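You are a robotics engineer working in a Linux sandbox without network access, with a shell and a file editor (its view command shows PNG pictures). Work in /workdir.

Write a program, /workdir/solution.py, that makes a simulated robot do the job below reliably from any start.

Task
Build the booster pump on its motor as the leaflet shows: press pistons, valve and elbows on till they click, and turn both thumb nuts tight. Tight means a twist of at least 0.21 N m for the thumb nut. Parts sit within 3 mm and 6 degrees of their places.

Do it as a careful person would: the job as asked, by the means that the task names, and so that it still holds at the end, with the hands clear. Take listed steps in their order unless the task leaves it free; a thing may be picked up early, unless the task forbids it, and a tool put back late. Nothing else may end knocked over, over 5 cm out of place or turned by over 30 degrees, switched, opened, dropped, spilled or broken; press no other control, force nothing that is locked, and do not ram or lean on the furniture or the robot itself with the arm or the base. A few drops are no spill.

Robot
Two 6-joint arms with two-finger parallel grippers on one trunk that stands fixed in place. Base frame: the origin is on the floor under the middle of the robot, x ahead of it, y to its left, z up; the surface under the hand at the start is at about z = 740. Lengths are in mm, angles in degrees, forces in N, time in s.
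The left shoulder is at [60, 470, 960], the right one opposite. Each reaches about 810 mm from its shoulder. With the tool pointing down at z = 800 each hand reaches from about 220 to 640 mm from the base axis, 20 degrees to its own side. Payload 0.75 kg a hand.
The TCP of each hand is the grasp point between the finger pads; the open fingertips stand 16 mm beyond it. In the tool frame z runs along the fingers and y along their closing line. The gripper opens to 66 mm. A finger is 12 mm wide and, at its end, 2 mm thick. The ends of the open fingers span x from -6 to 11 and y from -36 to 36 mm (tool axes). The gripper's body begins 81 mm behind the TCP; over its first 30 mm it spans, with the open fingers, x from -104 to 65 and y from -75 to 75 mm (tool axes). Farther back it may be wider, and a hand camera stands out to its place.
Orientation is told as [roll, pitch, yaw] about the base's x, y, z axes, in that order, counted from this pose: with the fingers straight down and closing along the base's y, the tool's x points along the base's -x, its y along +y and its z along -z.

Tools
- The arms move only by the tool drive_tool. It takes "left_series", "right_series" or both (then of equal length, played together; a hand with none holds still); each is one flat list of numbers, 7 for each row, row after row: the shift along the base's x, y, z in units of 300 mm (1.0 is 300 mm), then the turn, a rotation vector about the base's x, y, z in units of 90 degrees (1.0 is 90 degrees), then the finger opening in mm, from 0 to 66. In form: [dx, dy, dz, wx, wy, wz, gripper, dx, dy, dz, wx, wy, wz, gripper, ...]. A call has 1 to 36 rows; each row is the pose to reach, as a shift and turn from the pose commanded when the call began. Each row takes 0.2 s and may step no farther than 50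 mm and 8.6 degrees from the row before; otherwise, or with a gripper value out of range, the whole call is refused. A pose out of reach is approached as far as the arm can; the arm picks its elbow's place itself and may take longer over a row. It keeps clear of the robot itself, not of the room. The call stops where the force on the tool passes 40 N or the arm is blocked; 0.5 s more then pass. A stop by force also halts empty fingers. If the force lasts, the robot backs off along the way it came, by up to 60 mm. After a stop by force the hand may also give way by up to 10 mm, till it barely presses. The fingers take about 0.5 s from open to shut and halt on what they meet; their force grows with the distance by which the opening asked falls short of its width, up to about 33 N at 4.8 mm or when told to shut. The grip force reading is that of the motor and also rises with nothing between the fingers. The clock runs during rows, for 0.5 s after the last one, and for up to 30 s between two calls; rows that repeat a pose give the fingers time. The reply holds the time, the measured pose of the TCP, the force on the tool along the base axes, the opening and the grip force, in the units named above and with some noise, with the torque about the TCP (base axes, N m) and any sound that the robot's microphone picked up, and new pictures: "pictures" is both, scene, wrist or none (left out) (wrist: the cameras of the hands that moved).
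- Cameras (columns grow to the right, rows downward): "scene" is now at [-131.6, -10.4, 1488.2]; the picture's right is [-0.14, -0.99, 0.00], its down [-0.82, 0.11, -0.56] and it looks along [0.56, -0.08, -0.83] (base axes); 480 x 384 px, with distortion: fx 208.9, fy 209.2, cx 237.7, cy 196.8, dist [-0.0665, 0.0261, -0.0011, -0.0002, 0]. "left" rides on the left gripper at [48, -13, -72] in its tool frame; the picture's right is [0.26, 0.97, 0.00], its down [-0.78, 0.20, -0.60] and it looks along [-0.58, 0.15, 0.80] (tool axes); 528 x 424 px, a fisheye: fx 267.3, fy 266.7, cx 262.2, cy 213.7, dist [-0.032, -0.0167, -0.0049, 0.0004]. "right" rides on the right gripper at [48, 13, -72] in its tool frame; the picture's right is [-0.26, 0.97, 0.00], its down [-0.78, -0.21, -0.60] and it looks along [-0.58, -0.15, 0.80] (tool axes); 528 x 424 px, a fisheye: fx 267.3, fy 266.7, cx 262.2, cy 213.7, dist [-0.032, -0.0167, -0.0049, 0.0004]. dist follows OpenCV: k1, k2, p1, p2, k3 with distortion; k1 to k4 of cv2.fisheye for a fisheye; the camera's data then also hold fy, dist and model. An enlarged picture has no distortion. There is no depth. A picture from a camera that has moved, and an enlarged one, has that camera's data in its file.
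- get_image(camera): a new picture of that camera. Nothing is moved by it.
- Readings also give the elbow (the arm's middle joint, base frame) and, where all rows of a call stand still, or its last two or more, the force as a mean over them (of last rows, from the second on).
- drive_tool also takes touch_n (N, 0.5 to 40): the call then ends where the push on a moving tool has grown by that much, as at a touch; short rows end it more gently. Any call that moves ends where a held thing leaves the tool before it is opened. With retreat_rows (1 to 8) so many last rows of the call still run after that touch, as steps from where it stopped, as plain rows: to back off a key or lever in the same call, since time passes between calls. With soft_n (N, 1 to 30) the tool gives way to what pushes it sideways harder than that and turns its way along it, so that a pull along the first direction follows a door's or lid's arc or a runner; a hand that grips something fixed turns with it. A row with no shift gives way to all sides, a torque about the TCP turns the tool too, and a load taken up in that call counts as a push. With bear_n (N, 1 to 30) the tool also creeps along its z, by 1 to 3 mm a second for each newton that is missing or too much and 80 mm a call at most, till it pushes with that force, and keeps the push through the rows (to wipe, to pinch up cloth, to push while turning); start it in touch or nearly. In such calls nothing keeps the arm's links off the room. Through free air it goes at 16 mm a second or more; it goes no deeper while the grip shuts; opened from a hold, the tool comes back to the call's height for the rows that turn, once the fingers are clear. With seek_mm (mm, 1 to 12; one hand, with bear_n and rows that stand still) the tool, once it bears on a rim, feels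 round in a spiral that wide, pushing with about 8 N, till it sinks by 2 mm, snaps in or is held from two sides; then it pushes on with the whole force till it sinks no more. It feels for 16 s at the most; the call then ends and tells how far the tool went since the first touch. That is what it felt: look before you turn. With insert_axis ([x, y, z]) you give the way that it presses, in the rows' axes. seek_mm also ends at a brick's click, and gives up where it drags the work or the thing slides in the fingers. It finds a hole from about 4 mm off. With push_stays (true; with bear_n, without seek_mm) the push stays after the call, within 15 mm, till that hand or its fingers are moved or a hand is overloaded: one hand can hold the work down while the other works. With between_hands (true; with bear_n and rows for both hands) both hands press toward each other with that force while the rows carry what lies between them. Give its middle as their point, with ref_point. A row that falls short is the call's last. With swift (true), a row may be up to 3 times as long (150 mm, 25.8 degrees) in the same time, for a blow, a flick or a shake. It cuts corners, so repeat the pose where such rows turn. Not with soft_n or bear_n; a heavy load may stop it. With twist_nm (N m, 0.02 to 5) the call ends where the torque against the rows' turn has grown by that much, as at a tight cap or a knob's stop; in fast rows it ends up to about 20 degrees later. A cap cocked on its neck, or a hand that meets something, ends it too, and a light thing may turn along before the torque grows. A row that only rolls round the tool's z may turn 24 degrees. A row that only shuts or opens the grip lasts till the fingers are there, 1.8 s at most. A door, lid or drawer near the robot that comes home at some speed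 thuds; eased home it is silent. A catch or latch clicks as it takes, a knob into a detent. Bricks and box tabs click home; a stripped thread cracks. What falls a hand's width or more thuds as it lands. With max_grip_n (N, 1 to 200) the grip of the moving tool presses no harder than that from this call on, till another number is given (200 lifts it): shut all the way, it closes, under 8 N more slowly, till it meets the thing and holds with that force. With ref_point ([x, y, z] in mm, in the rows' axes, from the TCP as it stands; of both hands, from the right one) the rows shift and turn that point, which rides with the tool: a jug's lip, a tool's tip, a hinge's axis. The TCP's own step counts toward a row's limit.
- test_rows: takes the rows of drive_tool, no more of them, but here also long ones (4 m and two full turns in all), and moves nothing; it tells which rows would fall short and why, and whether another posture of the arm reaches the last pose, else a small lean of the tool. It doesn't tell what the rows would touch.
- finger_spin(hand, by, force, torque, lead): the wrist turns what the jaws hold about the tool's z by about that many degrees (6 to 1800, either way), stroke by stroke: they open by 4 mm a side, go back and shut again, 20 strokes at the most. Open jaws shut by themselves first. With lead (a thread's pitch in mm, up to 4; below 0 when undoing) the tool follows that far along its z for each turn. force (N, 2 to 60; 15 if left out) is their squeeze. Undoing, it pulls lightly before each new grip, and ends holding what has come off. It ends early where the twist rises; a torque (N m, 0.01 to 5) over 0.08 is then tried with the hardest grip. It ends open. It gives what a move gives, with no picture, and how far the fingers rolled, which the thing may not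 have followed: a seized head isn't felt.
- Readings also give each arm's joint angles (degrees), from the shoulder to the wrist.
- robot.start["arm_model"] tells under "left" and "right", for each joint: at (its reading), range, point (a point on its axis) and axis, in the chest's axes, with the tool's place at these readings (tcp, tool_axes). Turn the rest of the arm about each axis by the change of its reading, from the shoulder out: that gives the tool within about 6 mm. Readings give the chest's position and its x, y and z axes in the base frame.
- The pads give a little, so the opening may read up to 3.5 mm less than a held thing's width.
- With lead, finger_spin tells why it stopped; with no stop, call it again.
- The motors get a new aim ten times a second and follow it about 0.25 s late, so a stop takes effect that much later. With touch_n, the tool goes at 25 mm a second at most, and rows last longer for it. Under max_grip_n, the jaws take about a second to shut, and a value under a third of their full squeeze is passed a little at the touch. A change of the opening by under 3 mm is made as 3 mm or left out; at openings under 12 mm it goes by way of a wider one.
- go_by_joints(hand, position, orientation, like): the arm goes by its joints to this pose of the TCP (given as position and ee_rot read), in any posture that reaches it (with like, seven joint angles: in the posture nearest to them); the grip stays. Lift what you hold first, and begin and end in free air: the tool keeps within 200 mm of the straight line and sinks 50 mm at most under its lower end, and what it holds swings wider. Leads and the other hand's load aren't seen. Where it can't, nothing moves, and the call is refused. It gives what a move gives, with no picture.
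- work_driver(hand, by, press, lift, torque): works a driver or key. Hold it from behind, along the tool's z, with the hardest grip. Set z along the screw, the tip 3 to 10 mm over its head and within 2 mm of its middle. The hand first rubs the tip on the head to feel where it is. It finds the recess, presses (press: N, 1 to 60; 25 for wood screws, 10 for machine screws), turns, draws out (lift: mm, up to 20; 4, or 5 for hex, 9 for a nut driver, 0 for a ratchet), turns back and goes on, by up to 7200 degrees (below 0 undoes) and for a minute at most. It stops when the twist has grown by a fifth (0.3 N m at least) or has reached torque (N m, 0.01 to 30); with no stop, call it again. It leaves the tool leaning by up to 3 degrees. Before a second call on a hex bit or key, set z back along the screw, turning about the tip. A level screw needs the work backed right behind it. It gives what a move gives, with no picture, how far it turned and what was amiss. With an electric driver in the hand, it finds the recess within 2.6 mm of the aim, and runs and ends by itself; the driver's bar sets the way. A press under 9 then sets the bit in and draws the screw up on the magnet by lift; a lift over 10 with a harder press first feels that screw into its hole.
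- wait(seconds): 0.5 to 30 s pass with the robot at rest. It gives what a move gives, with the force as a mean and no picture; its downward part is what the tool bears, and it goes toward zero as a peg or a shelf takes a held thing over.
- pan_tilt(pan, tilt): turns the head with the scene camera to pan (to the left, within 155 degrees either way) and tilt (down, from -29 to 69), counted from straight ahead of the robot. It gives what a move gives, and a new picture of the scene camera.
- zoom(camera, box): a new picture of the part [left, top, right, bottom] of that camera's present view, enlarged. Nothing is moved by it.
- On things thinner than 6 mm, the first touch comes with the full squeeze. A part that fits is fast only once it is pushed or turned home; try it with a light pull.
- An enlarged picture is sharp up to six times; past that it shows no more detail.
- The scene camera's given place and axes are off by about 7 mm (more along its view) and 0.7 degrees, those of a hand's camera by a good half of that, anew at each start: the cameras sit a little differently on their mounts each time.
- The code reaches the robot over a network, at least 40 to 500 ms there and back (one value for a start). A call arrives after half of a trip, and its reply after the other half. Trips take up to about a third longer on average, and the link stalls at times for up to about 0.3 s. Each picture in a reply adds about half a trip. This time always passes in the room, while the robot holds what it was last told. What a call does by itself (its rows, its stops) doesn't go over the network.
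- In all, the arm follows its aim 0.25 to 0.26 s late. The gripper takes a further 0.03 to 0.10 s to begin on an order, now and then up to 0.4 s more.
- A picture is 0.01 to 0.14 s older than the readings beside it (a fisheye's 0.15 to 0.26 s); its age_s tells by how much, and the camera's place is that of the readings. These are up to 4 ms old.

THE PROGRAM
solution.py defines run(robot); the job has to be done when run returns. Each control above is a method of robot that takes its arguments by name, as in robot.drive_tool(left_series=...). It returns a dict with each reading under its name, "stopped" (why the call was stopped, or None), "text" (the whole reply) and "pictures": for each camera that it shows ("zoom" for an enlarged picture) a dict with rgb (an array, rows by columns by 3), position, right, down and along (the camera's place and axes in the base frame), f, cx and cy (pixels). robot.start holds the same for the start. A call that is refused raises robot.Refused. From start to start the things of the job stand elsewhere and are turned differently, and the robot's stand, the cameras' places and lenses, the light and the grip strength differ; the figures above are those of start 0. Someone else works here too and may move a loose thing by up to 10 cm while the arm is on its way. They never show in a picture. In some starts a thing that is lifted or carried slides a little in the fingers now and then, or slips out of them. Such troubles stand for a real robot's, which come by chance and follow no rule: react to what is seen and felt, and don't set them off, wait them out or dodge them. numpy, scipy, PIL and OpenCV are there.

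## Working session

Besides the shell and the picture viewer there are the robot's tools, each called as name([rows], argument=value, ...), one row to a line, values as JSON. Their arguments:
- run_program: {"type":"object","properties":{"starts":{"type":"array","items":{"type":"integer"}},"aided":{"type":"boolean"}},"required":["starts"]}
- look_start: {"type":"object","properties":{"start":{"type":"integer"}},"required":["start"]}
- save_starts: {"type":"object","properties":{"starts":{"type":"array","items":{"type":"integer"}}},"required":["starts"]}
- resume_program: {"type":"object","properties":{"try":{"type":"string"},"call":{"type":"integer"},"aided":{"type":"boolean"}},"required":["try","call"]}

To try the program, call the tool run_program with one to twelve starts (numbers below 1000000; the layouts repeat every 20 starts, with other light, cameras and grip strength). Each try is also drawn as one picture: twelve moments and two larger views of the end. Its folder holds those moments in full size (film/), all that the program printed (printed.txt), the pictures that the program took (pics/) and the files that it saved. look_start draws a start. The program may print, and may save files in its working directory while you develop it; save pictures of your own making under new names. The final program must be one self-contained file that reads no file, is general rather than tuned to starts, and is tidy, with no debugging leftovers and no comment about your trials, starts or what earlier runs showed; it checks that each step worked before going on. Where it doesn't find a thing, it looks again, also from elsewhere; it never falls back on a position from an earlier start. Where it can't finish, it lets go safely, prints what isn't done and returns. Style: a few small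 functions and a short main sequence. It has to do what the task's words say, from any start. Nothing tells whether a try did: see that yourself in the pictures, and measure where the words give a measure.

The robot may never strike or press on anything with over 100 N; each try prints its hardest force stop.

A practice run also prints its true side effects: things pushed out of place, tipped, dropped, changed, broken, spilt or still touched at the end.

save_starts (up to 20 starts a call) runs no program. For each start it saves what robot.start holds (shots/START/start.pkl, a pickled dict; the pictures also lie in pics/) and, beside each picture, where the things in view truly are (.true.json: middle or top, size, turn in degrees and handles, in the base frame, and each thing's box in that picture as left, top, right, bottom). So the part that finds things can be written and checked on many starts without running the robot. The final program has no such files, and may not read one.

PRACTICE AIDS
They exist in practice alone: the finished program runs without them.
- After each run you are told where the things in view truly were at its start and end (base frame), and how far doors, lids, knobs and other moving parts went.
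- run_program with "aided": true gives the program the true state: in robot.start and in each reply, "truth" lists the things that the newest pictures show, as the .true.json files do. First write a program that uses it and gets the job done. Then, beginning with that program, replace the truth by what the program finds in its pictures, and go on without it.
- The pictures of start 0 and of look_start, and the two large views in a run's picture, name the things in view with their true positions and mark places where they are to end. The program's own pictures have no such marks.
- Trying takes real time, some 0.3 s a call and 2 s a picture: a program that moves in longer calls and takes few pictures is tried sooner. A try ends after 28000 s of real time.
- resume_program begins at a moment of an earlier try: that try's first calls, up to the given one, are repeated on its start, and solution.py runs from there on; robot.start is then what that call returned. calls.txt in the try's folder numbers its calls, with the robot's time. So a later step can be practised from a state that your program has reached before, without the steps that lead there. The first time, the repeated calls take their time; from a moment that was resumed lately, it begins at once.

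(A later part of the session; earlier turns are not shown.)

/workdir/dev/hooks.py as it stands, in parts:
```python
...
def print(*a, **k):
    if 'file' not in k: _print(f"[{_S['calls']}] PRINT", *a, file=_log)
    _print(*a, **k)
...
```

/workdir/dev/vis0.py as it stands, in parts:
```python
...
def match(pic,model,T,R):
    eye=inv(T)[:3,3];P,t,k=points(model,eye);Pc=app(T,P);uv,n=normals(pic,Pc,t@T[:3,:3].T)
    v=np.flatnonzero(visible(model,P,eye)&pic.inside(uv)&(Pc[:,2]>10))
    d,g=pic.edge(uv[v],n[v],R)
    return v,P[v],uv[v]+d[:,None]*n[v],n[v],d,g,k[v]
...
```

```bash
cd /workdir; cat src/i_skills.py
```

```text
# ---------------------------------------------------------------- picking and putting down

def pick(rig, arm, part, grip):
    kind, fingers, camera = part.kind, arm.fingers, arm.camera
    travel(rig, arm, fingers, at(z=50 + kind.height / 2) @ part.T @ grip, min(kind.ajar + 5, 66))
    if not rig.look(camera, part, spread((1, 1, 0), (0, 0, 4)), spread((4, 4, 1), (0, 0, 6))):
        rig.lose(part, "is not where it was")
    if kind.period < 90:
        grip = at(yaw=yaw_of(inv(part.T) @ fingers.T @ inv(grip))) @ grip
    arm.go(fingers, at(z=kind.height - kind.grip_z + 12) @ part.T @ grip)
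    tips = moved(fingers.T, corners_of((0, 0, -6), (6, arm.opening / 2 + 3, 6)))
    picture = camera.picture(np.vstack([rig.around(camera, part), tips]))
    if not rig.locate(picture, camera, part):
        rig.lose(part, "is not where it was")
    rig.locate(picture, camera, fingers)
    arm.settle(fingers, at(z=kind.height - kind.grip_z + 6) @ part.T @ grip, 2, 3)
    close_on(arm, part, part.T @ grip)
    part.ride_on(fingers)
    part.loosen(spread(.8, 1.5))
    arm.held = part
    arm.go(part, at(z=45) @ part.T)


def close_on(arm, part, T):
    """Goes down to a grip and shuts the fingers; for a flat part they first touch down beside it."""
    kind, fingers, flat = part.kind, arm.fingers, lies_flat(part.kind, part.T)
    arm.go(fingers, at(z=1 + 4 * flat) @ T)
    arm.settle(fingers, at(z=3 * flat) @ T, 1)
    rest = arm.rest()
    if flat:
        slide(arm, fingers, T, -1.5, rest)
        arm.bear(rest, 6)
    arm.grip(0)
    if flat:
        arm.relax(rest)
    if not max(.3 * kind.width if kind.soft else kind.width - 4.5, 2.5) < fingers.opening < kind.width + 2.5:
        raise Trouble(f"the {kind.name} is not between the fingers")


def slide(arm, frame, goal, end, rest):
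    """Lowers a frame that rides on the hand to the height end over its goal, or till it meets something."""
    height = (frame.T - goal)[2, 3]
    while (frame.T - goal)[2, 3] > end + .5 and height > end - 6 and arm.load(rest) < 6:
        height -= np.clip(((frame.T - goal)[2, 3] - end) / 2, 3, 10)
        if not arm.follow(arm.line_to(frame, at(z=height) @ goal), free=False):
            return


def lowest(part):
    """How far above its support a held part has to be let go for the fingertips to stay clear."""
    return max(0, 1 - moved(inv(part.local), FINGER[:2])[:, 2].min())


def let_go(arm, opening):
    arm.grip(opening)
    arm.held = None
    arm.go(arm.fingers, at(z=30) @ arm.fingers.T)


def check_hold(rig, arm, part):
    """Sees how a part sits in the fingers, where it may have slid; tells whether that is known."""
    if arm.fingers.opening < 2.5:
        arm.lose_hold()
    return arm.squashes(part) or rig.look(arm.camera, part, spread(1, 2), spread(4, 9))


def put_down(rig, arm, part, places):
    check_hold(rig, arm, part)
    points, kind = obstacles(rig, part), part.kind
    total, T = least((best_turn(arm, kind, place, inv(part.local), 30, kind.ajar, points) for place in places), (np.inf, None))
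    if total == np.inf:
        raise Trouble(f"there is no place to put the {kind.name} down")
    travel(rig, arm, part, at(z=30) @ T)
    arm.settle(part, at(z=18) @ T, 2)
    rest = arm.rest()
    slide(arm, part, T, lowest(part) - 1, rest)
    arm.relax(rest)
    if part.T[2, 3] > TABLE_Z + lowest(part) + 10:
        raise Trouble(f"the {kind.name} does not reach the mat")
    part.put(None, at(*part.T[:2, 3], TABLE_Z, yaw_of(part.T)), spread((2, 2, .7), (.2, .2, 3)))
    let_go(arm, min(kind.ajar + 5, 66))


def fetch(rig, part, goal, entry):
    """Gets a part into a hand that can bring it to its goal, if need be by way of the mat; gives that arm."""
    for arm in rig.arms:
        if arm.held is part:
            return arm
    for _ in range(3):
        arm, grip, place = plan_route(rig, part, goal, entry)
        crossing = place is not None or norm((part.T - rig.motor.T)[:2, 3]) < 200 or (arm is rig.left) == ((part.T - rig.motor.T)[1, 3] < 0)
        (park if crossing else watch)(rig, rig.other(arm))
        pick(rig, arm, part, grip)
        if place is None:
            return arm
        put_down(rig, arm, part, [place])
    raise Trouble(f"no hand can bring the {part.kind.name} to the pump")


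# ---------------------------------------------------------------- fitting parts

def measure(rig, arm, part, support, goal):
    """Looks with both hands at a part and at its place; gives the cameras that saw the part, with their pictures."""
    points = np.vstack([moved(part.T, part.kind.skin), moved(goal, part.kind.skin)])
    points = corners_of((points.min(0) + points.max(0)) / 2, np.ptp(points, axis=0) / 2)
    pictures = [(each.camera, each.camera.picture(points, 15)) for each in (arm, rig.other(arm))]
    things = [part] * (not arm.squashes(part)) + [support] + [rig.motor] * (support is not rig.motor)
    return [(camera, picture) for camera, picture in pictures if [rig.locate(picture, camera, thing) for thing in things][0]]


def check_motor(rig, arm):
    watch(rig, arm)
    if not rig.look(arm.camera, rig.motor, *(spread((shift, shift, 0), (0, 0, .7 * shift)) for shift in (.15, 5, 15))):
        rig.lose(rig.motor, "is not where it was")


def enter(arm, part, goal, entry, depth):
    """Lowers a held part lightly, centred over its goal, to a depth under entry; gives the last readings in free air."""
    blocked, before, rest = 0, 0, arm.rest()
    for _ in range(16):
        *aside, height = (part.T - goal)[:3, 3]
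        if entry + 1.5 < height < before - 1:
            rest = arm.rest()
        blocked, before = blocked + (arm.load(rest) > 4.5), height
        if height < entry - depth or blocked > 2:
            break
        sink = max(height - entry - 2, 2.5 if norm(aside) < .7 or height < entry else .3)
        arm.nudge(part, at(z=height - min(sink, .7 * (6 - arm.load(rest)))) @ goal, .5)
    return rest


def is_guided(rig, arm, part, support, goal, entry):
    """Whether a held part has got onto what guides it. A plate may have met one stud and tipped in the fingers."""
    if (part.T - goal)[2, 3] > entry - 2.5:
        return False
    if part.kind.is_plate:
        part.loosen(spread(.5, 3))
        measure(rig, arm, part, support, part.T)
    return moved(inv(goal) @ part.T, [[x * part.kind.is_plate, 0, 0] for x in STUDS])[:, 2].max() < entry - 2


def bring_over(rig, arm, part, support, seat, entry):
    """Carries a held part over its seat; gives that of the seat's like poses which suits the arm best."""
    check_hold(rig, arm, part)
    total, T = best_turn(arm, part.kind, support.T @ seat, inv(part.local), entry + 10, part.kind.ajar, obstacles(rig, part))
    if total == np.inf:
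        raise Trouble(f"the {part.kind.name} sits too far askew in the fingers")
    turned = inv(support.T) @ T
    travel(rig, arm, part, at(z=max(entry + 26, floor(rig, T[:3, 3]) - T[2, 3])) @ T)
    check_motor(rig, rig.other(arm))
    arm.go(part, at(z=entry + 26) @ support.T @ turned)
    return turned


def line_up(rig, arm, part, support, seat, entry):
    """Brings a held part close over the studs or the peg that will guide it, looking on the way."""
    part.loosen(spread(.8, 1.8))
    for height in (15, 7):
        over = at(z=entry + height) @ support.T @ seat
        arm.go(part, over)
        arm.settle(part, over, 2.5)
        if not (measure(rig, arm, part, support, at(z=-height - part.kind.height) @ over) or check_hold(rig, arm, part)):
            raise Trouble(f"the {part.kind.name} is not to be seen in the fingers")


def press(arm, rest, most, done):
    """Presses straight down, harder and harder, till done."""
    for load in (*range(6, most, 4), most, most):
        if done():
            break
        arm.bear(rest, load)


def put_on(rig, arm, part, support, seat, entry):
    """Seats a held part and lets it go; tells whether it was felt to go home.

    A rubber plate catches on the studs where a hand holds it against them, so it is left to slide down by itself.
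    """
    kind, turned = part.kind, bring_over(rig, arm, part, support, seat, entry)

    def gap():
        return (part.T - support.T @ turned)[2, 3] - lowest(part)

    for aside in [(0, 0)] * 2 + list(1.2 * compass(90)):
        line_up(rig, arm, part, support, turned, entry)
        rest = enter(arm, part, at(*aside) @ support.T @ turned, entry, 5.5 if kind.is_plate else 2.5)
        guided = is_guided(rig, arm, part, support, support.T @ turned, entry)
        if guided and not (kind.is_plate and kind.soft):
            slide(arm, part, support.T @ turned, lowest(part), rest)
            press(arm, rest, 14 if kind.is_plate else 30, lambda: rig.clicked if kind.clicks else gap() < 1)
        arm.relax(rest)
        if guided and (kind.is_plate or gap() < 6):
            felt = rig.clicked if kind.clicks else gap() < 2
            part.put(support, seat, spread(1, 1))
            let_go(arm, kind.ajar)
            return felt
    raise Trouble(f"the {kind.name} does not go on")


def height_over_seat(rig, arm, part, support, seat):
    """Looks how far a part on the pump lies above its seat; None if it is not seen there."""
    part.put(support, seat @ at(z=1), spread((.8, .8, 2.5), (1, 1, 3 if part.kind.period > 90 else 8)))
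    seen = measure(rig, arm, part, support, part.T)
    if part.kind.is_plate:
        seen = [camera for camera, picture in seen
                if picture.painted(part.kind.paint, part.seen_from(camera)[0], rig.hiders(camera, part)) > .25]
    return (part.local - seat)[2, 3] if seen else None


def push_home(rig, part):
    """Presses on a part that sits too high with the shut fingertips; gives the arm that did it."""
    top, points = moved(part.T, [0, 25 * part.kind.is_plate, part.kind.height]), obstacles(rig, part)
    poses = [(arm, lean, at(*top, arm.linkage.heading(top) + turn) @ grip_pose(lean, 0))
             for arm, lean, turn in itertools.product(rig.arms, LEANS, range(-60, 61, 20))]
    _, arm, T = least((cost(arm, T, 20, 0, points) + (lean / 15) ** 2, arm, T) for arm, lean, T in poses)
    watch(rig, rig.other(arm))
    travel(rig, arm, arm.fingers, at(z=25) @ T, 0)
    arm.settle(arm.fingers, at(z=14) @ T, 2)
    arm.settle(arm.fingers, at(z=6) @ T, .8)
    rest = arm.rest()
    slide(arm, arm.fingers, T, -2, rest)
    press(arm, rest, 34, lambda: rig.clicked)
    arm.relax(rest)
    arm.go(arm.fingers, at(z=30) @ arm.fingers.T)
    arm.grip(66)
    return arm


def check_seat(rig, arm, part, support, seat, felt):
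    """Makes sure that a part is on its seat, and presses it home if it is not."""
    for pushes in range(3):
        height = height_over_seat(rig, arm, part, support, seat)
        if height is None:
            watch(rig, arm)
            height = height_over_seat(rig, arm, part, support, seat)
        if height is None and not felt:
            rig.lose(part, "is not on the pump")
        if height is None or (rig.clicked or pushes and height < 1 if part.kind.clicks else height < 1.8):
            part.expect(support, seat @ at(yaw=yaw_of(inv(seat) @ part.local)), spread((.6, .6, .15), (.1, .1, 99)))
            return
        arm = push_home(rig, part)
    raise Trouble(f"the {part.kind.name} does not go home")


def mount(rig, part, support, seat, entry):
    """Fits a part, going on from wherever it is."""
    arm, felt = rig.right, False
    if part in rig.lost or rig.motor in rig.lost:
        find(rig)
    if part in rig.lost:
        rig.lost.remove(part)
        rig.parts.append(part)
        part.put(support, seat, spread(1, 1))
    if part.parent is not support:
        arm, rig.clicked = fetch(rig, part, support.T @ seat, entry), False
        felt = put_on(rig, arm, part, support, seat, entry)
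    else:
        check_motor(rig, rig.left)
        watch(rig, arm)
    check_seat(rig, arm, part, support, seat, felt)
```

```bash
cd /workdir; ls runs | tail -8; cat dev/hooks.py; cat /tmp/n1.py; for r in 040_start79 040_start72; do grep -E "==== step|PRINT|FIRM" runs/$r/log.txt | cut -c1-150; done
```

```text
039_start21
039_start35
039_start46
039_start52
040_start63
040_start66
040_start72
040_start79

# ================= dev hooks
import pickle, time, traceback, os, sys, io
np.set_printoptions(precision=2, suppress=True, linewidth=250)
CFG = dict(stop=99, resume=None, draw=True)
#CFG
_S = dict(calls=0, pic=None, n=0, clock=0, t0=time.time())
_log = open('log.txt', 'w', buffering=1)
_fits = open('fits.pkl', 'wb')
def LOG(*a): print(f"[{_S['calls']}]", *a, file=_log)
def F(v, p=1): return '(' + ' '.join(f'{x:.{p}f}' for x in np.ravel(v)) + ')'
class Rec:
    def __init__(s, robot): s.r = robot; s.start = robot.start; s.Refused = robot.Refused; s.f = open('replies.pkl', 'wb'); s.dump('start', {}, robot.start)
    def dump(s, name, kw, o):
        o2 = dict(o); o2['pictures'] = {k: {**p, 'rgb': cv2.imencode('.png', np.asarray(p['rgb']), [cv2.IMWRITE_PNG_COMPRESSION, 1])[1]} for k, p in (o.get('pictures') or {}).items()}
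        pickle.dump((name, kw, o2), s.f); s.f.flush()
    def __getattr__(s, name):
        def f(**kw):
            o = getattr(s.r, name)(**kw); _S['calls'] += 1; _S['clock'] = o.get('clock', _S['clock']); s.dump(name, kw, o)
            if o.get('truth'): _S['truth'] = o['truth']
            if o.get('stopped'): LOG('STOPPED', o['stopped'])
            for k in o:
                if any(w in k for w in ('sound', 'reach', 'heard', 'short', 'micro')): LOG('KEY', k, o[k])
            for l in o['text'].split('\n'):
                if any(w in l for w in ('click', 'thud', 'crack', 'slid', 'left the')): LOG('TEXT', l)
            return o
        return f
def wrap_(owner, name, before=None, after=None):
    g = owner if isinstance(owner, dict) else None
    if g is not None and name not in g: return
    if g is None and not hasattr(owner, name): return
    orig = g[name] if g is not None else getattr(owner, name)
    def f(*a, **k):
        b = before(*a, **k) if before else None
        r = orig(*a, **k)
        if after: after(r, b, *a, **k)
        return r
    if g is not None: g[name] = f
    else: setattr(owner, name, f)
def nm(t): return t.kind.name if hasattr(t, 'kind') else type(t).__name__
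def _flush():
    if _S['pic'] is not None and CFG['draw']: cv2.imwrite(f"fit_{_S['picn']:04d}.jpg", _S['im'][..., ::-1], [cv2.IMWRITE_JPEG_QUALITY, 88])
def _overlay(pic, solids, T, others):
    if pic is not _S['pic']: _S['pic'] = pic; _S['picn'] = getattr(pic, 'number', _S['calls']); _S['im'] = pic.image.clip(0, 255).astype(np.uint8)
    P, t = pic.outline(solids, T, others)
    if len(P):
        uv, n = pic.project(P, t, T); close = max(1, .2 * pic.f / T[2, 3]); d, g = pic.nearest_edges(uv, n, 2 * close)
        for u, ok in zip(uv, (g > 0) & (abs(d) < close)): cv2.circle(_S['im'], tuple((u * 16).astype(int).tolist()), 16, (0, 255, 0) if ok else (255, 0, 0), -1, cv2.LINE_AA, 4)
    _flush(); return len(P)
wrap_(Picture, '__init__', after=lambda r, b, s, *a, **k: setattr(s, 'number', _S['calls']))
wrap_(Picture, 'fit', after=lambda r, b, s, solids, T, cov, others=(): _S.update(fit=(r, solids, T, cov, others)))
def _loc(r, b, rig, pic, cam, thing, *a, **k):
    if 'fit' not in _S: return
    fit, solids, T, cov, others = _S.pop('fit'); n = _overlay(pic, solids, fit.T, others)
    if r and hasattr(thing, 'kind'): _P(_fits).dump((pic.number, thing.kind, fit.T, fit.share, others)); _fits.flush()
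    d = untwist(inv(T) @ fit.T); d[:3] = thing.T[:3, :3] @ d[:3]
    LOG(f"  fit p{pic.number} {cam.name:5} {nm(thing):13} {'ok ' if r else 'BAD'} sh {fit.share:.2f} me {fit.merit:.2f} n {n} d", F(d), 'sd', F(np.sqrt(np.diag(cov))), f'{time.time() - b:.1f}s')
wrap_(Rig, 'locate', before=lambda *a, **k: time.time(), after=_loc)
def _line(r, b, arm, frame, T, *a, **k): _S['aim'] = (frame, T)
wrap_(Arm, 'nudge', before=lambda arm, frame, T, *a: _line(0, 0, arm, frame, T)); wrap_(Arm, 'line_to', after=_line); wrap_(Arm, 'swing_to', after=_line)
def _send(r, b, arm, aims, **k):
    s = ''
    if _S.get('aim'):
        fr, T = _S.pop('aim'); s = f"{nm(fr)} to {F(T[:3, 3])} err {F((fr.T - T)[:3, 3])} rot {F(untwist(fr.T @ inv(T))[3:])}"
    else: s = f"tips {F(arm.fingers.T[:3, 3])}"
    LOG(f"{arm.side[0].upper()} t{_S['clock']:.0f} n{len(aims)}", s, 'F', F(arm.force), 'M', arm.twist, f'g {arm.fingers.opening}', 'q', F(arm.joints.read, 0), k or '')
wrap_(Arm, 'send', after=_send)
G = globals()
wrap_(G, 'plan_leg', after=lambda r, b, rig, part, *a, **k: LOG('plan', r[1] and r[1].side, nm(part), f'{r[0]:.1f}', '' if r[2] is None else f'lean {180 - tilt_of(r[2]):.0f} heading {yaw_of(r[2] @ DOWN):.0f}'))
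wrap_(G, 'height_over_seat', after=lambda r, b, rig, arm, part, support, seat: LOG('SEAT', nm(part), r if r is None else F(untwist(inv(seat) @ part.local))))
wrap_(G, 'is_guided', after=lambda r, b, rig, arm, part, support, goal, entry: LOG('GUIDED', r, nm(part), F(untwist(inv(goal) @ part.T) - [0, 0, entry, 0, 0, 0])))
wrap_(G, 'put_on', after=lambda r, b, *a: LOG('felt', r))
wrap_(G, 'check_nut', after=lambda r, b, rig, arm, nut: LOG('nut', F(nut.local[:3, 3]), F(yaw_of(nut.local) % (360 / 14)), 'motor', F(untwist(rig.motor.T))))
wrap_(G, 'turn_firmly', after=lambda r, b, arm, nut, grip, headings, idle: LOG('FIRM', r, arm.twist, 'idle', idle))
wrap_(G, 'adopt', after=lambda r, b, rig, pic, cam, part, T: LOG('found', cam.name, nm(part), F(part.T[:3, 3], 0), F(yaw_of(part.T), 0)))
wrap_(Picture, 'painted', after=lambda r, b, s, paint, T, others=(): others and LOG('paint', f'{r:.2f}'))
_print = print
def print(*a, **k):
    if 'file' not in k: _print(f"[{_S['calls']}] PRINT", *a, file=_log)
    _print(*a, **k)
wrap_(G, 'calibrate', after=lambda r, b, rig, arm: LOG('offsets', F(arm.joints.offsets, 2), 'label', rig.label, 'motor', F(untwist(rig.motor.T), 1)))
for _n in 'enter slide pick bring_over line_up let_go press measure put_down push_home tighten stand_back find'.split():
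    wrap_(G, _n, before=lambda *a, _n=_n, **k: LOG('--', _n) if _n != 'travel' else None)
class _P(pickle.Pickler):
    def persistent_id(s, o):
        if isinstance(o, Rec): return 'robot'
        if isinstance(o, Kind): return 'K' + o.name
        if isinstance(o, type) and G.get(o.__name__) is o and o.__module__ == Rig.__module__: return 'C' + o.__name__
        if isinstance(o, list):
            for k in G.values():
                if isinstance(k, Kind) and k.solids is o: return 'S' + k.name
class _U(pickle.Unpickler):
    def persistent_load(s, i):
        if i == 'robot': return s.robot
        if i[0] == 'C': return G[i[1:]]
        k = next(k for k in G.values() if isinstance(k, Kind) and k.name == i[1:]); return k if i[0] == 'K' else k.solids
def checkpoint(rig, i):
    with open(f'state_{i}.pkl', 'wb') as f: _P(f).dump((rig, _S['calls']))
    LOG(f'==== checkpoint {i} real {time.time() - _S["t0"]:.0f}s')
    for p in rig.parts:
        if p.parent is not None or p is rig.motor: LOG('     ', nm(p), F(untwist(inv(rig.motor.T) @ p.T if p is not rig.motor else p.T)))
def run(robot):
    robot = Rec(robot)
    try:
        if CFG['resume']:
            u = _U(open(f"/workdir/runs/{CFG['resume'][0]}/state_{CFG['resume'][1]}.pkl", 'rb')); u.robot = robot; rig, _S['calls'] = u.load(); first = CFG['resume'][1]
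        else:
            rig = Rig(robot); first = 0
            if not persist(rig, get_ready): return
        _S['rig'] = rig
        if 'pre' in G: pre(rig)
        STEPS = leaflet(180 * (rig.label < 0))
        for i in range(min(first, len(STEPS)), len(STEPS) + 1):
            checkpoint(rig, i)
            if i >= min(CFG['stop'], len(STEPS)): break
            LOG('==== step', i, STEPS[i][0].name, f"t{_S['clock']:.0f}")
            if not do_step(rig, *STEPS[i]): print('FAILED at step', i, STEPS[i][0].name); break
        if 'extra' in G: extra(rig)
        persist(rig, stand_back)
    except Exception as e:
        LOG(traceback.format_exc()); print('EXC', repr(e)[:300])
import re,sys
for run in sys.argv[1:]:
    L=open(f'/workdir/runs/{run}/log.txt').read().split('\n');on=False;s='';nz=None
    for l in L:
        if '-- tighten' in l: on=True;print(run,'tighten')
        if 'FIRM' in l or 'PRINT' in l: 
            if on: print(s,l[:60]);s=''
            on=False
        if not on: continue
        m=re.match(r'\[\d+\] nut \((\S+) (\S+) (\S+)\).*motor \((\S+) (\S+) (\S+) \S+ \S+ (\S+)\)',l)
        if m:
            import math
            x,y,z,mx,my,mz,a=map(float,m.groups());a=math.radians(a);nx,ny=mx+x*math.cos(a)-y*math.sin(a),my+x*math.sin(a)+y*math.cos(a);nz=mz+z
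            print(s,f'-> {z} m {mx:.0f} {my:.0f}');s=''
        m=re.match(r'\[\d+\] [LR] t(\d+) n(\d+) tips \((\S+) (\S+) (\S+)\) F \(\S+ \S+ (\S+)\) M (\S+) g (\S+)',l)
        if m and nz:
            t,n,x,y,z,fz,M,g=map(float,m.groups())
            if n>2: s+=f' {"B" if g>35 else ""}n{n:.0f}:{z-nz:.0f}/{math.hypot(x-nx,y-ny):.0f}'
[36] ==== step 0 cam bearing t96
[73] ==== step 1 wobble plate t142
[119] ==== step 2 drive housing t204
[148] PRINT Trouble: the drive housing is not where it was.
[223] ==== step 3 diaphragm t361
[262] ==== step 4 piston t422
[303] ==== step 5 piston t475
[345] ==== step 6 piston t545
[384] ==== step 7 piston t596
[425] ==== step 8 valve plate t651
[506] ==== step 9 outlet valve t783
[547] ==== step 10 head gasket t848
[619] ==== step 11 pump head t974
[670] ==== step 12 thumb nut t1050
[862] FIRM True 0.4 idle 0.06
[864] ==== step 13 thumb nut t1439
[1011] FIRM True 0.38 idle 0.03
[1013] ==== step 14 elbow t1761
[1060] ==== step 15 elbow t1822
[31] ==== step 0 cam bearing t85
[68] ==== step 1 wobble plate t134
[144] ==== step 2 drive housing t212
[224] ==== step 3 diaphragm t328
[265] ==== step 4 piston t384
[306] ==== step 5 piston t433
[349] ==== step 6 piston t485
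[388] ==== step 7 piston t531
[434] ==== step 8 valve plate t592
[509] ==== step 9 outlet valve t706
[559] ==== step 10 head gasket t772
[626] ==== step 11 pump head t880
[672] ==== step 12 thumb nut t940
[849] FIRM True 0.4 idle 0.06
[851] ==== step 13 thumb nut t1271
[1088] FIRM True 0.39 idle 0.065
[1090] ==== step 14 elbow t1753
[1136] ==== step 15 elbow t1812
```

```bash
cd /workdir; cat dev/build.py dev/j1.py dev/fake.py dev/p1.py dev/p2.py dev/lg.sh; ls runs/040_start79 | grep -v fit_ | head -30
```

```text
"""python3 dev/build.py final | dev [cfg python] [extra file]"""
import glob,sys
s=''.join(open(f).read().rstrip('\n')+'\n\n\n' for f in sorted(glob.glob('/workdir/src/*.py'))).rstrip('\n')+'\n'
if sys.argv[1]=='dev':
    s+=open('/workdir/dev/hooks.py').read().replace('#CFG','CFG.update(%s)'%(sys.argv[2] if len(sys.argv)>2 else ''))
    for f in sys.argv[3:]: s+=open(f).read()
compile(s,'solution.py','exec');open('/workdir/solution.py','w').write(s)
from lib import *
def load(run):
    f=open(glob.glob(f'/workdir/runs/{run}*/replies.pkl')[0],'rb');L=[]
    while 1:
        try: L.append(pickle.load(f))
        except EOFError: return L
def rp(o,s): return pose(Rotation.from_euler('xyz',o[s+'_ee_rot'],degrees=True).as_matrix(),o[s+'_position'])@DOWN
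def series(run,side):
    L=load(run);lk=Linkage([60,470 if side=='left' else -470,960]);out=[]
    C=rp(L[0][2],side);C[:3,:3]=DOWN[:3,:3]
    for i,(n,kw,o) in enumerate(L):
        if side+'_position' not in o: continue
        rows=kw.get(side+'_series');path=[]
        if rows:
            for r in np.reshape(rows,(-1,7)):
                path.append(pose(Rotation.from_rotvec(r[3:6]*90,degrees=True).as_matrix()@C[:3,:3],C[:3,3]+r[:3]*300))
            C=path[-1]
        q=lk.inverse(rp(o,side));J=lk.jacobian(q);R=lk.forward(q)[:3,:3]
        tau=np.degrees((R@J[:3]).T@o[side+'_ft_force'])/1000+(R@J[3:]).T@o[side+'_torque']
        out.append(dict(i=i,t=o['clock'],q=q,c=lk.inverse(C),n=len(path),tau=tau,name=n))
    return out
if __name__=='__main__':
    S=series('009',sys.argv[1])
    for a,b in zip(S,S[1:]):
        if int(sys.argv[2])<=b['i']<=int(sys.argv[3]):
            print(b['i'],f"{b['t']-a['t']:.1f} n{b['n']}",' | '.join(f"{b['c'][j]-a['c'][j]:5.2f} {b['q'][j]-a['q'][j]:5.2f} {b['c'][j]-b['q'][j]:5.2f} {b['tau'][j]:5.1f}" for j in (0,1,2,4)))
def zoompic(L,i):
    p=L[i][2]['pictures']['zoom'];return Picture(cv2.imdecode(p['rgb'],1),p['f'],p['cx'],p['cy'])
class _UU(pickle.Unpickler):
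    def find_class(s,m,n): return globals()[n] if n in globals() and m not in('numpy','collections') and not m.startswith('numpy') else super().find_class(m,n)
    def persistent_load(s,i):
        if i=='robot': return None
        if i[0]=='C': return globals()[i[1:]]
        k=next(k for k in KINDS if k.name==i[1:]);return k if i[0]=='K' else k.solids
def loadfits(run):
    f=open(glob.glob(f'/workdir/runs/{run}*/fits.pkl')[0],'rb');L=[]
    while 1:
        try: L.append(_UU(f).load())
        except EOFError: return L
def state(run,i): return _UU(open(glob.glob(f'/workdir/runs/{run}*/state_{i}.pkl')[0],'rb')).load()[0]
from lib import *
class FakeRobot:
    def __init__(s,n): s.start=pickle.load(open(f'/workdir/shots/{n}/start.pkl','rb'))
NAMES={k.name:k for k in KINDS};NAMES['pump motor']=MOTOR;NAMES['pump elbow']=ELBOW
def all_things(n):
    T={}
    for c in ('scene','left','right'):
        for t in json.load(open(f'/workdir/shots/{n}/pics/000_{c}.true.json'))['things']: T[(t['name'],tuple(t['centre']))]=t
    return list(T.values())
def true_pose(t):
    k=NAMES[t['name']];T=at(*t['centre'][:2],TABLE_Z+k.rests,t['yaw'])
    return T@at(-9.8) if k is ELBOW else T
REF=None
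def fake_rig(n):
    rig=Rig(FakeRobot(n));things=all_things(n)
    things.sort(key=lambda t:KINDS.index(NAMES[t['name']]))
    def add(k,T):
        p=next(p for p in rig.lost if p.kind is k);p.put(None,T,spread(0,0));rig.lost.remove(p);rig.parts.append(p);return p
    for t in things:
        if any(p.kind is NAMES[t['name']] for p in rig.lost): e=add(NAMES[t['name']],true_pose(t))
    if rig.lost: add(ELBOW,e.T@at(58,30))
    assert not rig.lost
    return rig
from fake import *
def fake_clutter(n,rig):
    # mat between the trays, from the low-res start picture with the arms ignored
    pts=grid(rig.motor.T[:2,3],280,5);bad=np.zeros(len(pts),bool)
    h=next(p for p in rig.parts if p.kind is HOUSING);w=next(p for p in rig.parts if p.kind is BEARING)
    for T,c,half in ((h.T,(61,-50),(128,112)),(w.T,(48,-27),(135,118))):
        q=moved(inv(T),np.c_[pts,np.zeros(len(pts))])[:,:2]-c
        bad|=(abs(q)<half).all(1)
    bad|=pts[:,0]<(h.T[0,3]+w.T[0,3])/2-85
    bad|=pts[:,0]>rig.motor.T[0,3]+20
    q=moved(inv(rig.motor.T),np.c_[pts,np.zeros(len(pts))])[:,:2];bad|=(abs(q)<(80,60)).all(1)
    return pts[bad]
if __name__=='__main__':
  for n in map(int,sys.argv[1:] or range(20)):
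    rig=fake_rig(n);s=f'{n:2}';rig.clutter=fake_clutter(n,rig);t0=time.time()
    for kind,on,seat,entry in leaflet(0):
        part=next(p for p in rig.parts if p.kind is kind and p.parent is None);sup=next(p for p in rig.parts if p.kind is on)
        s+=f' {kind.name[:2]}:'
        try:
            for _ in range(3):
                a,g,pl=plan_route(rig,part,sup.T@seat,entry)
                c=plan_leg(rig,part,part.T,sup.T@seat if pl is None else pl,entry if pl is None else 20)[0]
                s+=f'{a.side[0]}{c:.0f}/{180-tilt_of(g):.0f}'
                if pl is None: break
                part.put(None,pl,spread(0,0));s+='>'
        except Trouble: s+='NONE'
        part.put(sup,seat,spread(0,0))
        if kind is NUT:
            sw=[(arm,lean,sweep(rig,arm,part,lean)) for arm,lean in itertools.product(rig.arms,np.arange(0,56,5))]
            _,arm,lean,h=least((lean/3.5-min(len(run),28)-99*(len(run)>8),arm,lean,run) for arm,lean,run in sw);s+=f'[{arm.side[0]}{(len(h)-1)*7.5:.0f}/{lean}]'
    print(s,f'{time.time()-t0:.0f}s',flush=True)
from p1 import *
name=sys.argv[1]
for n in map(int,sys.argv[2:] or range(20)):
    rig=fake_rig(n);s=f'{n:2}';rig.clutter=fake_clutter(n,rig);t0=time.time()
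    for kind,on,seat,entry in leaflet(0):
        part=next(p for p in rig.parts if p.kind is kind and p.parent is None);sup=next(p for p in rig.parts if p.kind is on)
        if kind.name.startswith(name):
          s+=f' {kind.name[:2]}:'
          try:
            for _ in range(3):
                a,g,pl=plan_route(rig,part,sup.T@seat,entry)
                c=plan_leg(rig,part,part.T,sup.T@seat if pl is None else pl,entry if pl is None else 20)[0]
                s+=f'{a.side[0]}{c:.0f}/{180-tilt_of(g):.0f}/h{yaw_of(g@DOWN):.0f}'
                if pl is None: break
                part.put(None,pl,spread(0,0));s+='>'
          except Trouble: s+='NONE'
        part.put(sup,seat,spread(0,0))
    print(s,f'{time.time()-t0:.0f}s',flush=True)
#!/bin/bash
# lg.sh run from to : compact log
awk -v a=$2 -v b=$3 '{n=$1; gsub(/[\[\]]/,"",n); if ((n+0>=a && n+0<=b) || $1 !~ /^\[/) print}' /workdir/runs/$1*/log.txt | sed -E 's/ q \([^)]*\)//; s/ M \([^)]*\)//; s/ [0-9.]+s$//; s/\{.max_grip_n.: 200\}//; s/ sd \(.*//; s/ n[0-9]+ / /' | cut -c1-${4:-150}
calls.txt
film
film.png
fits.pkl
log.txt
pics
printed.txt
replies.pkl
solution.py
state_0.pkl
state_1.pkl
state_10.pkl
state_11.pkl
state_12.pkl
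state_13.pkl
state_14.pkl
state_15.pkl
state_16.pkl
state_2.pkl
state_3.pkl
state_4.pkl
state_5.pkl
state_6.pkl
state_7.pkl
state_8.pkl
state_9.pkl
```

```bash
cd /workdir; grep -E "checkpoint" runs/040_start79/log.txt | cut -c1-80 | tr '\n' ';'; echo; python3 /tmp/n1.py 040_start79 040_start63 | cut -c1-170; dev/lg.sh 040_start63 655 700 170
```

```text
[36] ==== checkpoint 0 real 159s;[73] ==== checkpoint 1 real 227s;[119] ==== checkpoint 2 real 320s;[223] ==== checkpoint 3 real 540s;[262] ==== checkpoint 4 real 632s;[303] ==== checkpoint 5 real 726s;[345] ==== checkpoint 6 real 855s;[384] ==== checkpoint 7 real 969s;[425] ==== checkpoint 8 real 1090s;[506] ==== checkpoint 9 real 1292s;[547] ==== checkpoint 10 real 1422s;[619] ==== checkpoint 11 real 1619s;[670] ==== checkpoint 12 real 1837s;[864] ==== checkpoint 13 real 3391s;[1013] ==== checkpoint 14 real 4368s;[1060] ==== checkpoint 15 real 4498s;[1103] ==== checkpoint 16 real 4629s;
040_start79 tighten
 -> 65.1 m 528 -146
 n7:5/1 n7:20/3 Bn14:24/4 -> 64.9 m 528 -146
 n7:3/8 n7:10/12 Bn14:10/2 -> 64.6 m 527 -146
 n7:0/5 Bn4:4/4 -> 64.5 m 527 -146
 n7:4/1 n7:5/2 n6:5/1 Bn20:6/3 -> 64.2 m 527 -146
 n7:2/3 n7:5/1 n6:5/1 Bn20:7/2 -> 63.7 m 527 -146
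 n7:1/2 n7:4/2 n6:5/2 Bn20:7/2 -> 63.3 m 527 -146
 n7:1/2 n7:4/1 n6:5/1 Bn20:7/2 -> 63.0 m 527 -146
 n7:2/3 n7:4/1 n6:4/1 Bn20:7/2 -> 62.6 m 527 -146
 n7:1/3 n7:4/1 n6:5/1 Bn20:6/1 -> 62.2 m 527 -146
 n7:1/3 n7:4/0 n6:5/0 Bn20:7/3 -> 61.8 m 527 -146
 n7:-0/2 n7:3/3 n6:6/2 Bn20:5/1 -> 61.5 m 527 -146
 n7:0/2 n7:4/1 n6:5/2 Bn20:7/2 -> 60.9 m 526 -146
 n7:1/3 n7:4/0 n6:4/1 Bn20:6/2 -> 60.6 m 526 -146
 n7:1/2 n7:5/3 n6:5/3 Bn20:6/2 -> 60.4 m 526 -146
 n7:1/3 n7:4/1 n6:4/1 Bn20:7/2 -> 60.2 m 526 -146
 n7:3/2 n7:6/2 n6:6/2 Bn20:9/3 -> 59.8 m 526 -146
 n7:2/0 n7:4/2 n6:5/2 Bn20:8/2 -> 59.3 m 525 -146
 n7:2/2 n7:5/2 n6:6/2 Bn20:6/1 -> 59.1 m 526 -146
 n7:2/3 n7:7/1 n6:8/3 Bn20:7/2 -> 59.0 m 525 -146
 [862] FIRM True 0.4 idle 0.06
040_start79 tighten
 -> 64.4 m 526 -146
 n8:7/1 n8:3/1 n8:4/0 n8:9/1 n8:7/2 Bn40:5/0 -> 63.4 m 526 -146
 n8:6/0 n8:4/1 n8:8/0 n8:8/2 n8:4/2 Bn40:6/1 -> 62.6 m 526 -146
 n8:2/0 n8:2/0 n8:5/1 n8:10/0 n8:9/1 Bn41:4/1 -> 62.1 m 526 -146
 n8:3/1 n8:3/1 n8:8/0 n8:9/1 n8:6/1 Bn40:4/0 -> 61.3 m 526 -146
 n8:2/2 n8:7/1 n8:7/0 n8:7/1 n8:4/1 Bn40:4/0 -> 60.6 m 526 -146
 n8:3/2 n8:6/1 n8:8/1 n8:8/1 n8:4/1 Bn40:5/1 -> 59.9 m 526 -146
 n8:0/1 n8:5/2 n8:7/1 n8:7/0 n8:5/1 Bn41:3/1 -> 59.2 m 526 -146
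 n8:3/0 n8:4/1 n8:7/0 n8:11/1 n8:6/1 Bn40:5/0 -> 58.5 m 526 -146
 n8:5/4 n8:3/13 Bn17:9/0 -> 58.2 m 531 -148
 [1011] FIRM True 0.38 idle 0.03
040_start63 tighten
 -> 64.7 m 457 28
 n8:3/0 n8:6/1 n8:10/1 n8:10/2 n8:6/2 Bn41:4/1 -> 64.0 m 457 28
 n8:6/0 n8:6/0 n8:6/1 n8:6/1 n8:3/1 Bn41:3/1 -> 63.2 m 456 28
 n8:5/3 Bn4:7/1 -> 62.8 m 457 28
 n8:5/3 n8:6/1 n8:6/1 n8:5/2 n8:4/2 Bn41:0/0 -> 62.4 m 457 28
 n8:8/0 n8:9/1 n8:8/1 n8:4/3 n8:4/3 Bn41:6/2 -> 61.9 m 457 28
 n8:8/2 n8:9/1 n8:9/2 n8:5/3 n8:3/2 Bn41:4/2 -> 61.1 m 457 28
 n8:6/1 n8:6/1 n8:8/1 n8:0/3 n8:-0/3 Bn41:4/1 -> 60.5 m 456 28
 n8:9/4 n8:10/2 n8:9/2 n8:7/2 n8:4/1 Bn41:4/1 -> 59.7 m 456 28
 n8:7/1 n8:7/1 n8:8/2 n8:3/7 n8:3/6 Bn41:7/21 [674] PRINT Trouble: the thumb nut is not where it was.
040_start63 tighten
 [682] PRINT Trouble: the motor is not where it was.
040_start63 tighten
 [687] PRINT Trouble: the motor is not where it was.
040_start63 tighten
 [692] PRINT Trouble: the motor is not where it was.
[655] L t980 tips (418.2 36.4 921.7) F (2.1 -2.8 0.8) M 0.03 g 26.7 
[656] L t983 tips (417.7 35.6 921.2) F (2.5 -2.5 0.8) M 0.04 g 26.4 
[657] L t985 tips (417.0 35.6 919.3) F (3.9 -4.5 4.7) M 0.0 g 26.4 
[658] L t988 tips (416.1 35.7 916.3) F (4.2 -5.2 5.8) M 0.04 g 26.7 
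[659] L t989 tips (416.4 36.7 914.4) F (0.1 0.3 -0.8) M 0.01 g 41.6 
[661] L t999 tips (416.7 37.8 915.6) F (5.6 -5.9 0.1) M -0.01 g 41.6 
[662]   fit p662 left  thumb nut     ok  sh 0.92 me 0.91 n 130 d (-0.6 -0.3 0.2 0.1 -0.0 -12.5)
[662]   fit p662 left  pump head     ok  sh 0.75 me 0.75 n 65 d (-0.0 -0.1 0.3 -0.0 -0.0 -0.0)
[662] nut (-41.5 -0.2 59.7) (8.9) motor (456.2 27.8 851.4 -0.0 -0.2 -12.7)
[663] L t1000 Fingers to (415.5 36.4 915.0) err (-0.2 -0.2 0.8) rot (0.1 -0.0 0.4) F (2.7 -1.7 -1.2) M -0.02 g 41.6 
[664] L t1002 tips (416.0 36.5 916.0) F (0.4 1.4 -0.3) M 0.0 g 28.4 {'max_grip_n': 6}
[665] L t1005 tips (416.4 37.2 918.0) F (-2.1 3.8 0.6) M 0.08 g 28.7 
[666] L t1007 tips (417.0 36.8 918.5) F (-3.4 3.9 -2.3) M 0.07 g 28.7 
[667] L t1010 tips (417.3 38.3 919.5) F (-3.7 5.8 -2.7) M -0.04 g 27.4 
[668] L t1012 tips (421.5 39.7 914.2) F (7.8 -7.3 2.7) M 0.13 g 28.4 
[669] L t1015 tips (418.3 31.5 914.3) F (11.0 -14.8 1.8) M 0.14 g 27.1 
[670] L t1016 tips (415.6 35.9 913.8) F (3.5 -4.4 1.3) M 0.0 g 42.2 
[672] L t1026 tips (396.8 27.0 917.8) F (-6.1 1.9 0.1) M -0.2 g 43.6 
[673]   fit p673 left  thumb nut     BAD sh 0.14 me 0.14 n 83 d (0.4 0.1 0.1 -0.0 -0.0 5.2)
[674]   fit p674 left  thumb nut     BAD sh 0.21 me 0.18 n 112 d (-2.5 -7.9 -0.7 -0.0 0.0 -8.2)
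[674] PRINT Trouble: the thumb nut is not where it was.
[674] -- stand_back
[674] -- let_go
[675] L t1028 tips (399.8 28.1 918.0) F (-3.9 -1.5 -1.0) M -0.09 g 54.1 
[676] L t1029 Fingers to (399.8 28.1 948.0) err (20.8 10.4 4.2) rot (-0.5 -1.7 3.4) F (-4.0 6.1 -2.1) M -0.02 g 53.5 
[678] L t1037 Fingers to (380.0 470.0 990.0) err (-1.9 -5.7 4.5) rot (-2.2 1.4 0.1) F (2.7 -0.3 1.6) M -0.02 g 66.0 
[678] -- tighten
[679] R t1044 Fingers to (330.0 -103.9 1022.0) err (-2.1 -1.0 -5.7) rot (-0.6 0.6 0.2) F (-2.5 -1.5 -0.9) M 0.0 g 65.7 
[680]   fit p680 right motor         BAD sh 0.25 me 0.22 n 396 d (-5.6 -4.5 -0.8 -0.1 0.1 -1.2)
[681]   fit p681 right motor         BAD sh 0.20 me 0.19 n 308 d (6.5 7.0 0.3 0.0 -0.0 -2.5)
[682]   fit p682 right motor         BAD sh 0.26 me 0.22 n 624 d (-35.8 -27.1 -0.4 -0.1 -0.0 -7.5)
[682] PRINT Trouble: the motor is not where it was.
[682] -- stand_back
[683] R t1051 Fingers to (380.0 -470.0 990.0) err (2.4 -0.6 4.1) rot (-0.4 -0.9 -0.4) F (3.3 0.2 0.9) M -0.03 g 65.7 
[683] -- tighten
[684] R t1057 Fingers to (330.0 -103.9 1022.0) err (-1.1 -1.5 -5.6) rot (-0.7 0.7 0.2) F (-1.5 -2.3 -0.4) M -0.03 g 65.7 
[685]   fit p685 right motor         BAD sh 0.29 me 0.24 n 629 d (-39.3 -29.4 0.2 0.0 -0.1 -13.9)
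[686]   fit p686 right motor         BAD sh 0.25 me 0.21 n 626 d (-36.3 -30.4 0.1 -0.0 -0.1 -1.9)
[687]   fit p687 right motor         BAD sh 0.26 me 0.23 n 649 d (-48.2 -40.7 -0.2 0.0 0.1 -0.8)
[687] PRINT Trouble: the motor is not where it was.
[687] -- stand_back
[688] R t1063 Fingers to (380.0 -470.0 990.0) err (2.5 -0.6 4.0) rot (-0.5 -0.9 -0.2) F (3.5 -0.3 0.0) M 0.0 g 65.7 
[688] -- tighten
[689] R t1070 Fingers to (330.0 -103.9 1022.0) err (-1.0 -2.0 -6.4) rot (-0.6 0.8 -0.0) F (-1.7 -1.8 -1.0) M 0.02 g 65.7 
[690]   fit p690 right motor         BAD sh 0.26 me 0.23 n 650 d (-46.6 -41.3 -0.1 -0.0 0.0 -10.7)
[691]   fit p691 right motor         BAD sh 0.27 me 0.24 n 650 d (-46.5 -41.0 -0.4 -0.0 0.0 -11.9)
[692]   fit p692 right motor         BAD sh 0.27 me 0.25 n 650 d (-46.7 -41.4 -0.1 -0.0 0.0 -10.7)
[692] PRINT Trouble: the motor is not where it was.
[692] -- stand_back
[693] R t1076 Fingers to (380.0 -470.0 990.0) err (2.3 -1.4 3.6) rot (-0.4 -1.0 -0.3) F (3.4 0.5 1.1) M 0.02 g 65.7 
[693] PRINT FAILED at step 12 thumb nut
[693] -- stand_back
```

```bash
cd /workdir; cat > /tmp/n2.py <<'E'
import re,sys,math
for run in sys.argv[1:]:
    L=open(f'/workdir/runs/{run}/log.txt').read().split('\n');on=False;s='';nz=None;out=[]
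    for l in L:
        if '-- tighten' in l: on=True;out=[]
        if 'FIRM' in l or 'PRINT' in l: 
            if on and len(out)>3: print(run);print('\n'.join(out[-4:]));print(s,l[:60])
            s='';on=False
        if not on: continue
        m=re.match(r'\[\d+\] nut \((\S+) (\S+) (\S+)\).*motor \((\S+) (\S+) (\S+) \S+ \S+ (\S+)\)',l)
        if m:
            x,y,z,mx,my,mz,a=map(float,m.groups());a=math.radians(a);nx,ny=mx+x*math.cos(a)-y*math.sin(a),my+x*math.sin(a)+y*math.cos(a);nz=mz+z
            out.append(s+f' -> {z}');s=''
        m=re.match(r'\[\d+\] [LR] t(\d+) n(\d+) tips \((\S+) (\S+) (\S+)\) F \((\S+) (\S+) (\S+)\) M (\S+) g (\S+)',l)
        if m and nz:
            t,n,x,y,z,fx,fy,fz,M,g=map(float,m.groups())
            if g<35: s+=f' [{z-nz:.0f}/{math.hypot(x-nx,y-ny):.0f} F{math.hypot(fx,fy):.0f} M{M*100:.0f} g{g}]'
E
python3 /tmp/n2.py 040_start79 040_start72 040_start63 037_start29 | cut -c1-420
```

```text
040_start79
 [7/2 F2 M7 g28.2] [3/2 F9 M5 g26.7] [6/2 F4 M2 g26.7] [6/2 F8 M6 g26.7] -> 59.8
 [2/2 F2 M3 g28.2] [2/0 F4 M3 g26.5] [4/2 F3 M4 g26.9] [5/2 F10 M6 g26.9] -> 59.3
 [8/2 F2 M5 g28.1] [2/2 F5 M11 g27.5] [5/2 F9 M9 g27.9] [6/2 F8 M14 g27.2] -> 59.1
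 [6/2 F8 M-6 g27.9] [2/3 F6 M4 g26.9] [7/1 F5 M12 g27.4] [8/3 F6 M13 g27.5] -> 59.0
 [7/2 F1 M3 g27.0] [7/2 F2 M0 g26.7] [7/2 F4 M-6 g26.4] [6/3 F4 M20 g26.2] [6/3 F3 M29 g26.2] [7/3 F5 M27 g26.2] [6/3 F5 M29 g26.2] [6/3 F5 M28 g26.2] [6/3 F5 M31 g26.2] [6/3 F3 M40 g26.2] [862] FIRM True 0.4 idle 0.06
040_start79
 [6/1 F2 M1 g28.6] [3/2 F2 M4 g28.7] [6/1 F8 M0 g26.7] [8/1 F7 M6 g26.9] [8/1 F5 M8 g26.7] [4/1 F4 M4 g26.9] -> 59.9
 [4/1 F3 M-1 g28.6] [0/1 F3 M4 g28.7] [5/2 F5 M5 g26.7] [7/1 F2 M4 g26.5] [7/0 F3 M2 g26.5] [5/1 F4 M3 g26.5] -> 59.2
 [5/1 F0 M1 g28.6] [3/0 F1 M3 g28.7] [4/1 F2 M4 g28.7] [7/0 F1 M-1 g28.1] [11/1 F1 M4 g26.5] [6/1 F0 M11 g26.5] -> 58.5
 [6/1 F3 M0 g28.6] [5/4 F4 M12 g27.9] [3/13 F5 M4 g24.1] -> 58.2
 [2/2 F6 M-6 g25.8] [2/2 F4 M13 g25.8] [2/2 F5 M19 g25.8] [2/2 F4 M20 g25.8] [2/2 F4 M19 g25.8] [2/2 F5 M21 g25.8] [2/2 F5 M23 g25.8] [2/2 F5 M24 g25.8] [2/2 F8 M27 g25.8] [2/2 F4 M30 g25.8] [2/2 F6 M34 g26.0] [2/2 F5 M38 g26.0] [1011] FIRM True 0.38 idle 0.03
040_start72
 [3/1 F7 M-1 g28.5] [2/0 F3 M5 g28.5] [3/0 F5 M5 g28.5] [4/1 F9 M2 g28.5] -> 60.3
 [3/1 F1 M0 g27.8] [1/0 F10 M0 g26.5] [4/4 F4 M3 g26.5] [4/3 F6 M7 g26.5] -> 60.0
 [1/1 F5 M-3 g28.5] [1/1 F11 M4 g28.5] [5/6 F6 M-3 g27.2] [6/4 F4 M8 g26.5] -> 59.8
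 [4/2 F1 M2 g28.5] [3/1 F9 M2 g28.5] [5/2 F6 M0 g27.8] [6/5 F11 M10 g28.5] -> 59.7
 [7/1 F3 M-3 g27.0] [6/1 F3 M-10 g26.5] [6/1 F4 M10 g26.0] [6/1 F2 M21 g26.0] [6/1 F2 M20 g26.0] [6/1 F2 M26 g26.0] [6/1 F2 M27 g26.0] [6/1 F2 M30 g26.0] [6/1 F4 M26 g26.0] [6/1 F1 M35 g26.0] [6/1 F1 M34 g26.0] [6/1 F1 M40 g26.0] [849] FIRM True 0.4 idle 0.06
040_start72
 [7/4 F8 M-4 g28.5] [4/3 F6 M1 g26.8] [6/0 F8 M12 g27.0] -> 59.1
 [7/2 F7 M-1 g28.2] [4/6 F11 M10 g27.5] [9/4 F8 M15 g28.5] -> 59.0
 [7/5 F8 M2 g26.5] [4/1 F5 M-3 g26.8] [8/1 F10 M7 g27.2] -> 59.0
 [4/3 F5 M-11 g27.8] [3/4 F9 M-7 g26.8] [10/4 F10 M10 g27.5] -> 58.9
 [9/5 F4 M-6 g27.0] [8/5 F5 M-17 g26.5] [9/6 F5 M15 g26.0] [8/6 F7 M31 g26.0] [8/6 F6 M30 g26.0] [8/7 F7 M39 g26.0] [1088] FIRM True 0.39 idle 0.065
040_start63
 [6/1 F0 M-1 g28.4] [8/0 F6 M2 g28.7] [9/1 F5 M5 g28.7] [8/1 F3 M1 g28.7] [4/3 F2 M-3 g26.7] [4/3 F3 M3 g26.7] -> 61.9
 [4/1 F4 M4 g28.4] [8/2 F1 M3 g28.7] [9/1 F7 M2 g27.7] [9/2 F5 M3 g26.7] [5/3 F11 M3 g26.7] [3/2 F12 M2 g26.7] -> 61.1
 [4/0 F9 M-4 g28.4] [6/1 F5 M3 g28.7] [6/1 F7 M1 g28.4] [8/1 F2 M0 g28.7] [0/3 F9 M1 g26.7] [-0/3 F12 M0 g26.7] -> 60.5
 [4/0 F9 M-2 g28.4] [9/4 F5 M1 g26.4] [10/2 F4 M3 g26.7] [9/2 F4 M4 g26.4] [7/2 F6 M0 g26.4] [4/1 F7 M4 g26.7] -> 59.7
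 [5/0 F1 M0 g28.4] [7/1 F4 M8 g28.7] [7/1 F5 M7 g28.7] [8/2 F7 M-4 g27.4] [3/7 F11 M13 g28.4] [3/6 F18 M14 g27.1] [674] PRINT Trouble: the thumb nut is not where it was.
037_start29
 [-3/3 F2 M1 g28.5] [-2/2 F2 M7 g26.5] [-2/2 F4 M7 g26.5] [-2/1 F14 M3 g26.5] [-2/1 F3 M0 g26.5] [2/3 F1 M1 g26.5] -> 61.2
 [7/1 F5 M3 g28.5] [4/0 F2 M2 g28.5] [2/1 F1 M5 g28.5] [-1/1 F8 M4 g28.5] [-1/4 F3 M5 g26.5] [1/3 F7 M0 g26.9] -> 60.3
 [4/1 F3 M-2 g28.5] [4/1 F3 M3 g28.5] [2/0 F1 M6 g28.5] [-1/1 F10 M1 g28.5] [0/0 F1 M4 g28.5] [3/1 F3 M4 g28.9] -> 59.4
 [2/3 F2 M-4 g26.5] [3/3 F5 M4 g26.5] [3/3 F5 M7 g26.5] [2/3 F12 M5 g26.5] [2/2 F2 M4 g26.5] [3/2 F4 M3 g26.5] -> 58.7
 [3/1 F0 M0 g27.7] [3/1 F4 M7 g27.7] [3/1 F2 M5 g27.7] [3/1 F1 M3 g27.7] [3/1 F9 M2 g27.7] [3/1 F5 M5 g27.7] [3/1 F4 M3 g27.7] [3/1 F3 M5 g27.7] [3/1 F6 M0 g27.7] [3/1 F1 M6 g27.7] [3/1 F2 M6 g27.7] [3/1 F1 M5 g27.7] [3/1 F1 M2 g27.7] [3/0 F4 M1 g27.7] [3/1 F2 M7 g27.7] [3/1 F1 M2 g27.7] [3/0 F0 M9 g27.7] [3/1 F4 M6 g27.7] [3/1 F1 M9 g27.7] [2/1 F1 M7 g27.7] [2/0 F2 M4 g27.7] [2/0 F1 M6 g27.7] [2/0 F2 M2 g27.7] [2/0 
037_start29
 [12/5 F4 M-5 g28.5] [6/1 F8 M5 g26.5] [7/2 F11 M4 g26.5] -> 59.0
 [7/4 F6 M-6 g28.5] [2/3 F6 M3 g26.5] [7/5 F13 M11 g28.1] -> 58.9
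 [5/4 F2 M-11 g27.3] [3/1 F8 M7 g26.5] [8/3 F12 M12 g28.1] -> 58.5
 [5/3 F6 M-5 g28.5] [3/4 F6 M2 g26.5] [13/1 F8 M5 g27.7] -> 58.6
 [5/2 F6 M-6 g27.7] [6/3 F6 M16 g27.3] [6/2 F10 M5 g26.9] [6/2 F10 M-8 g26.5] [6/2 F12 M14 g26.1] [6/1 F13 M25 g26.1] [6/1 F11 M26 g26.1] [6/1 F12 M30 g26.1] [6/1 F13 M30 g26.1] [6/1 F15 M34 g26.1] [6/1 F15 M36 g26.1] [6/1 F16 M38 g26.1] [1004] FIRM True 0.38 idle 0.055
```

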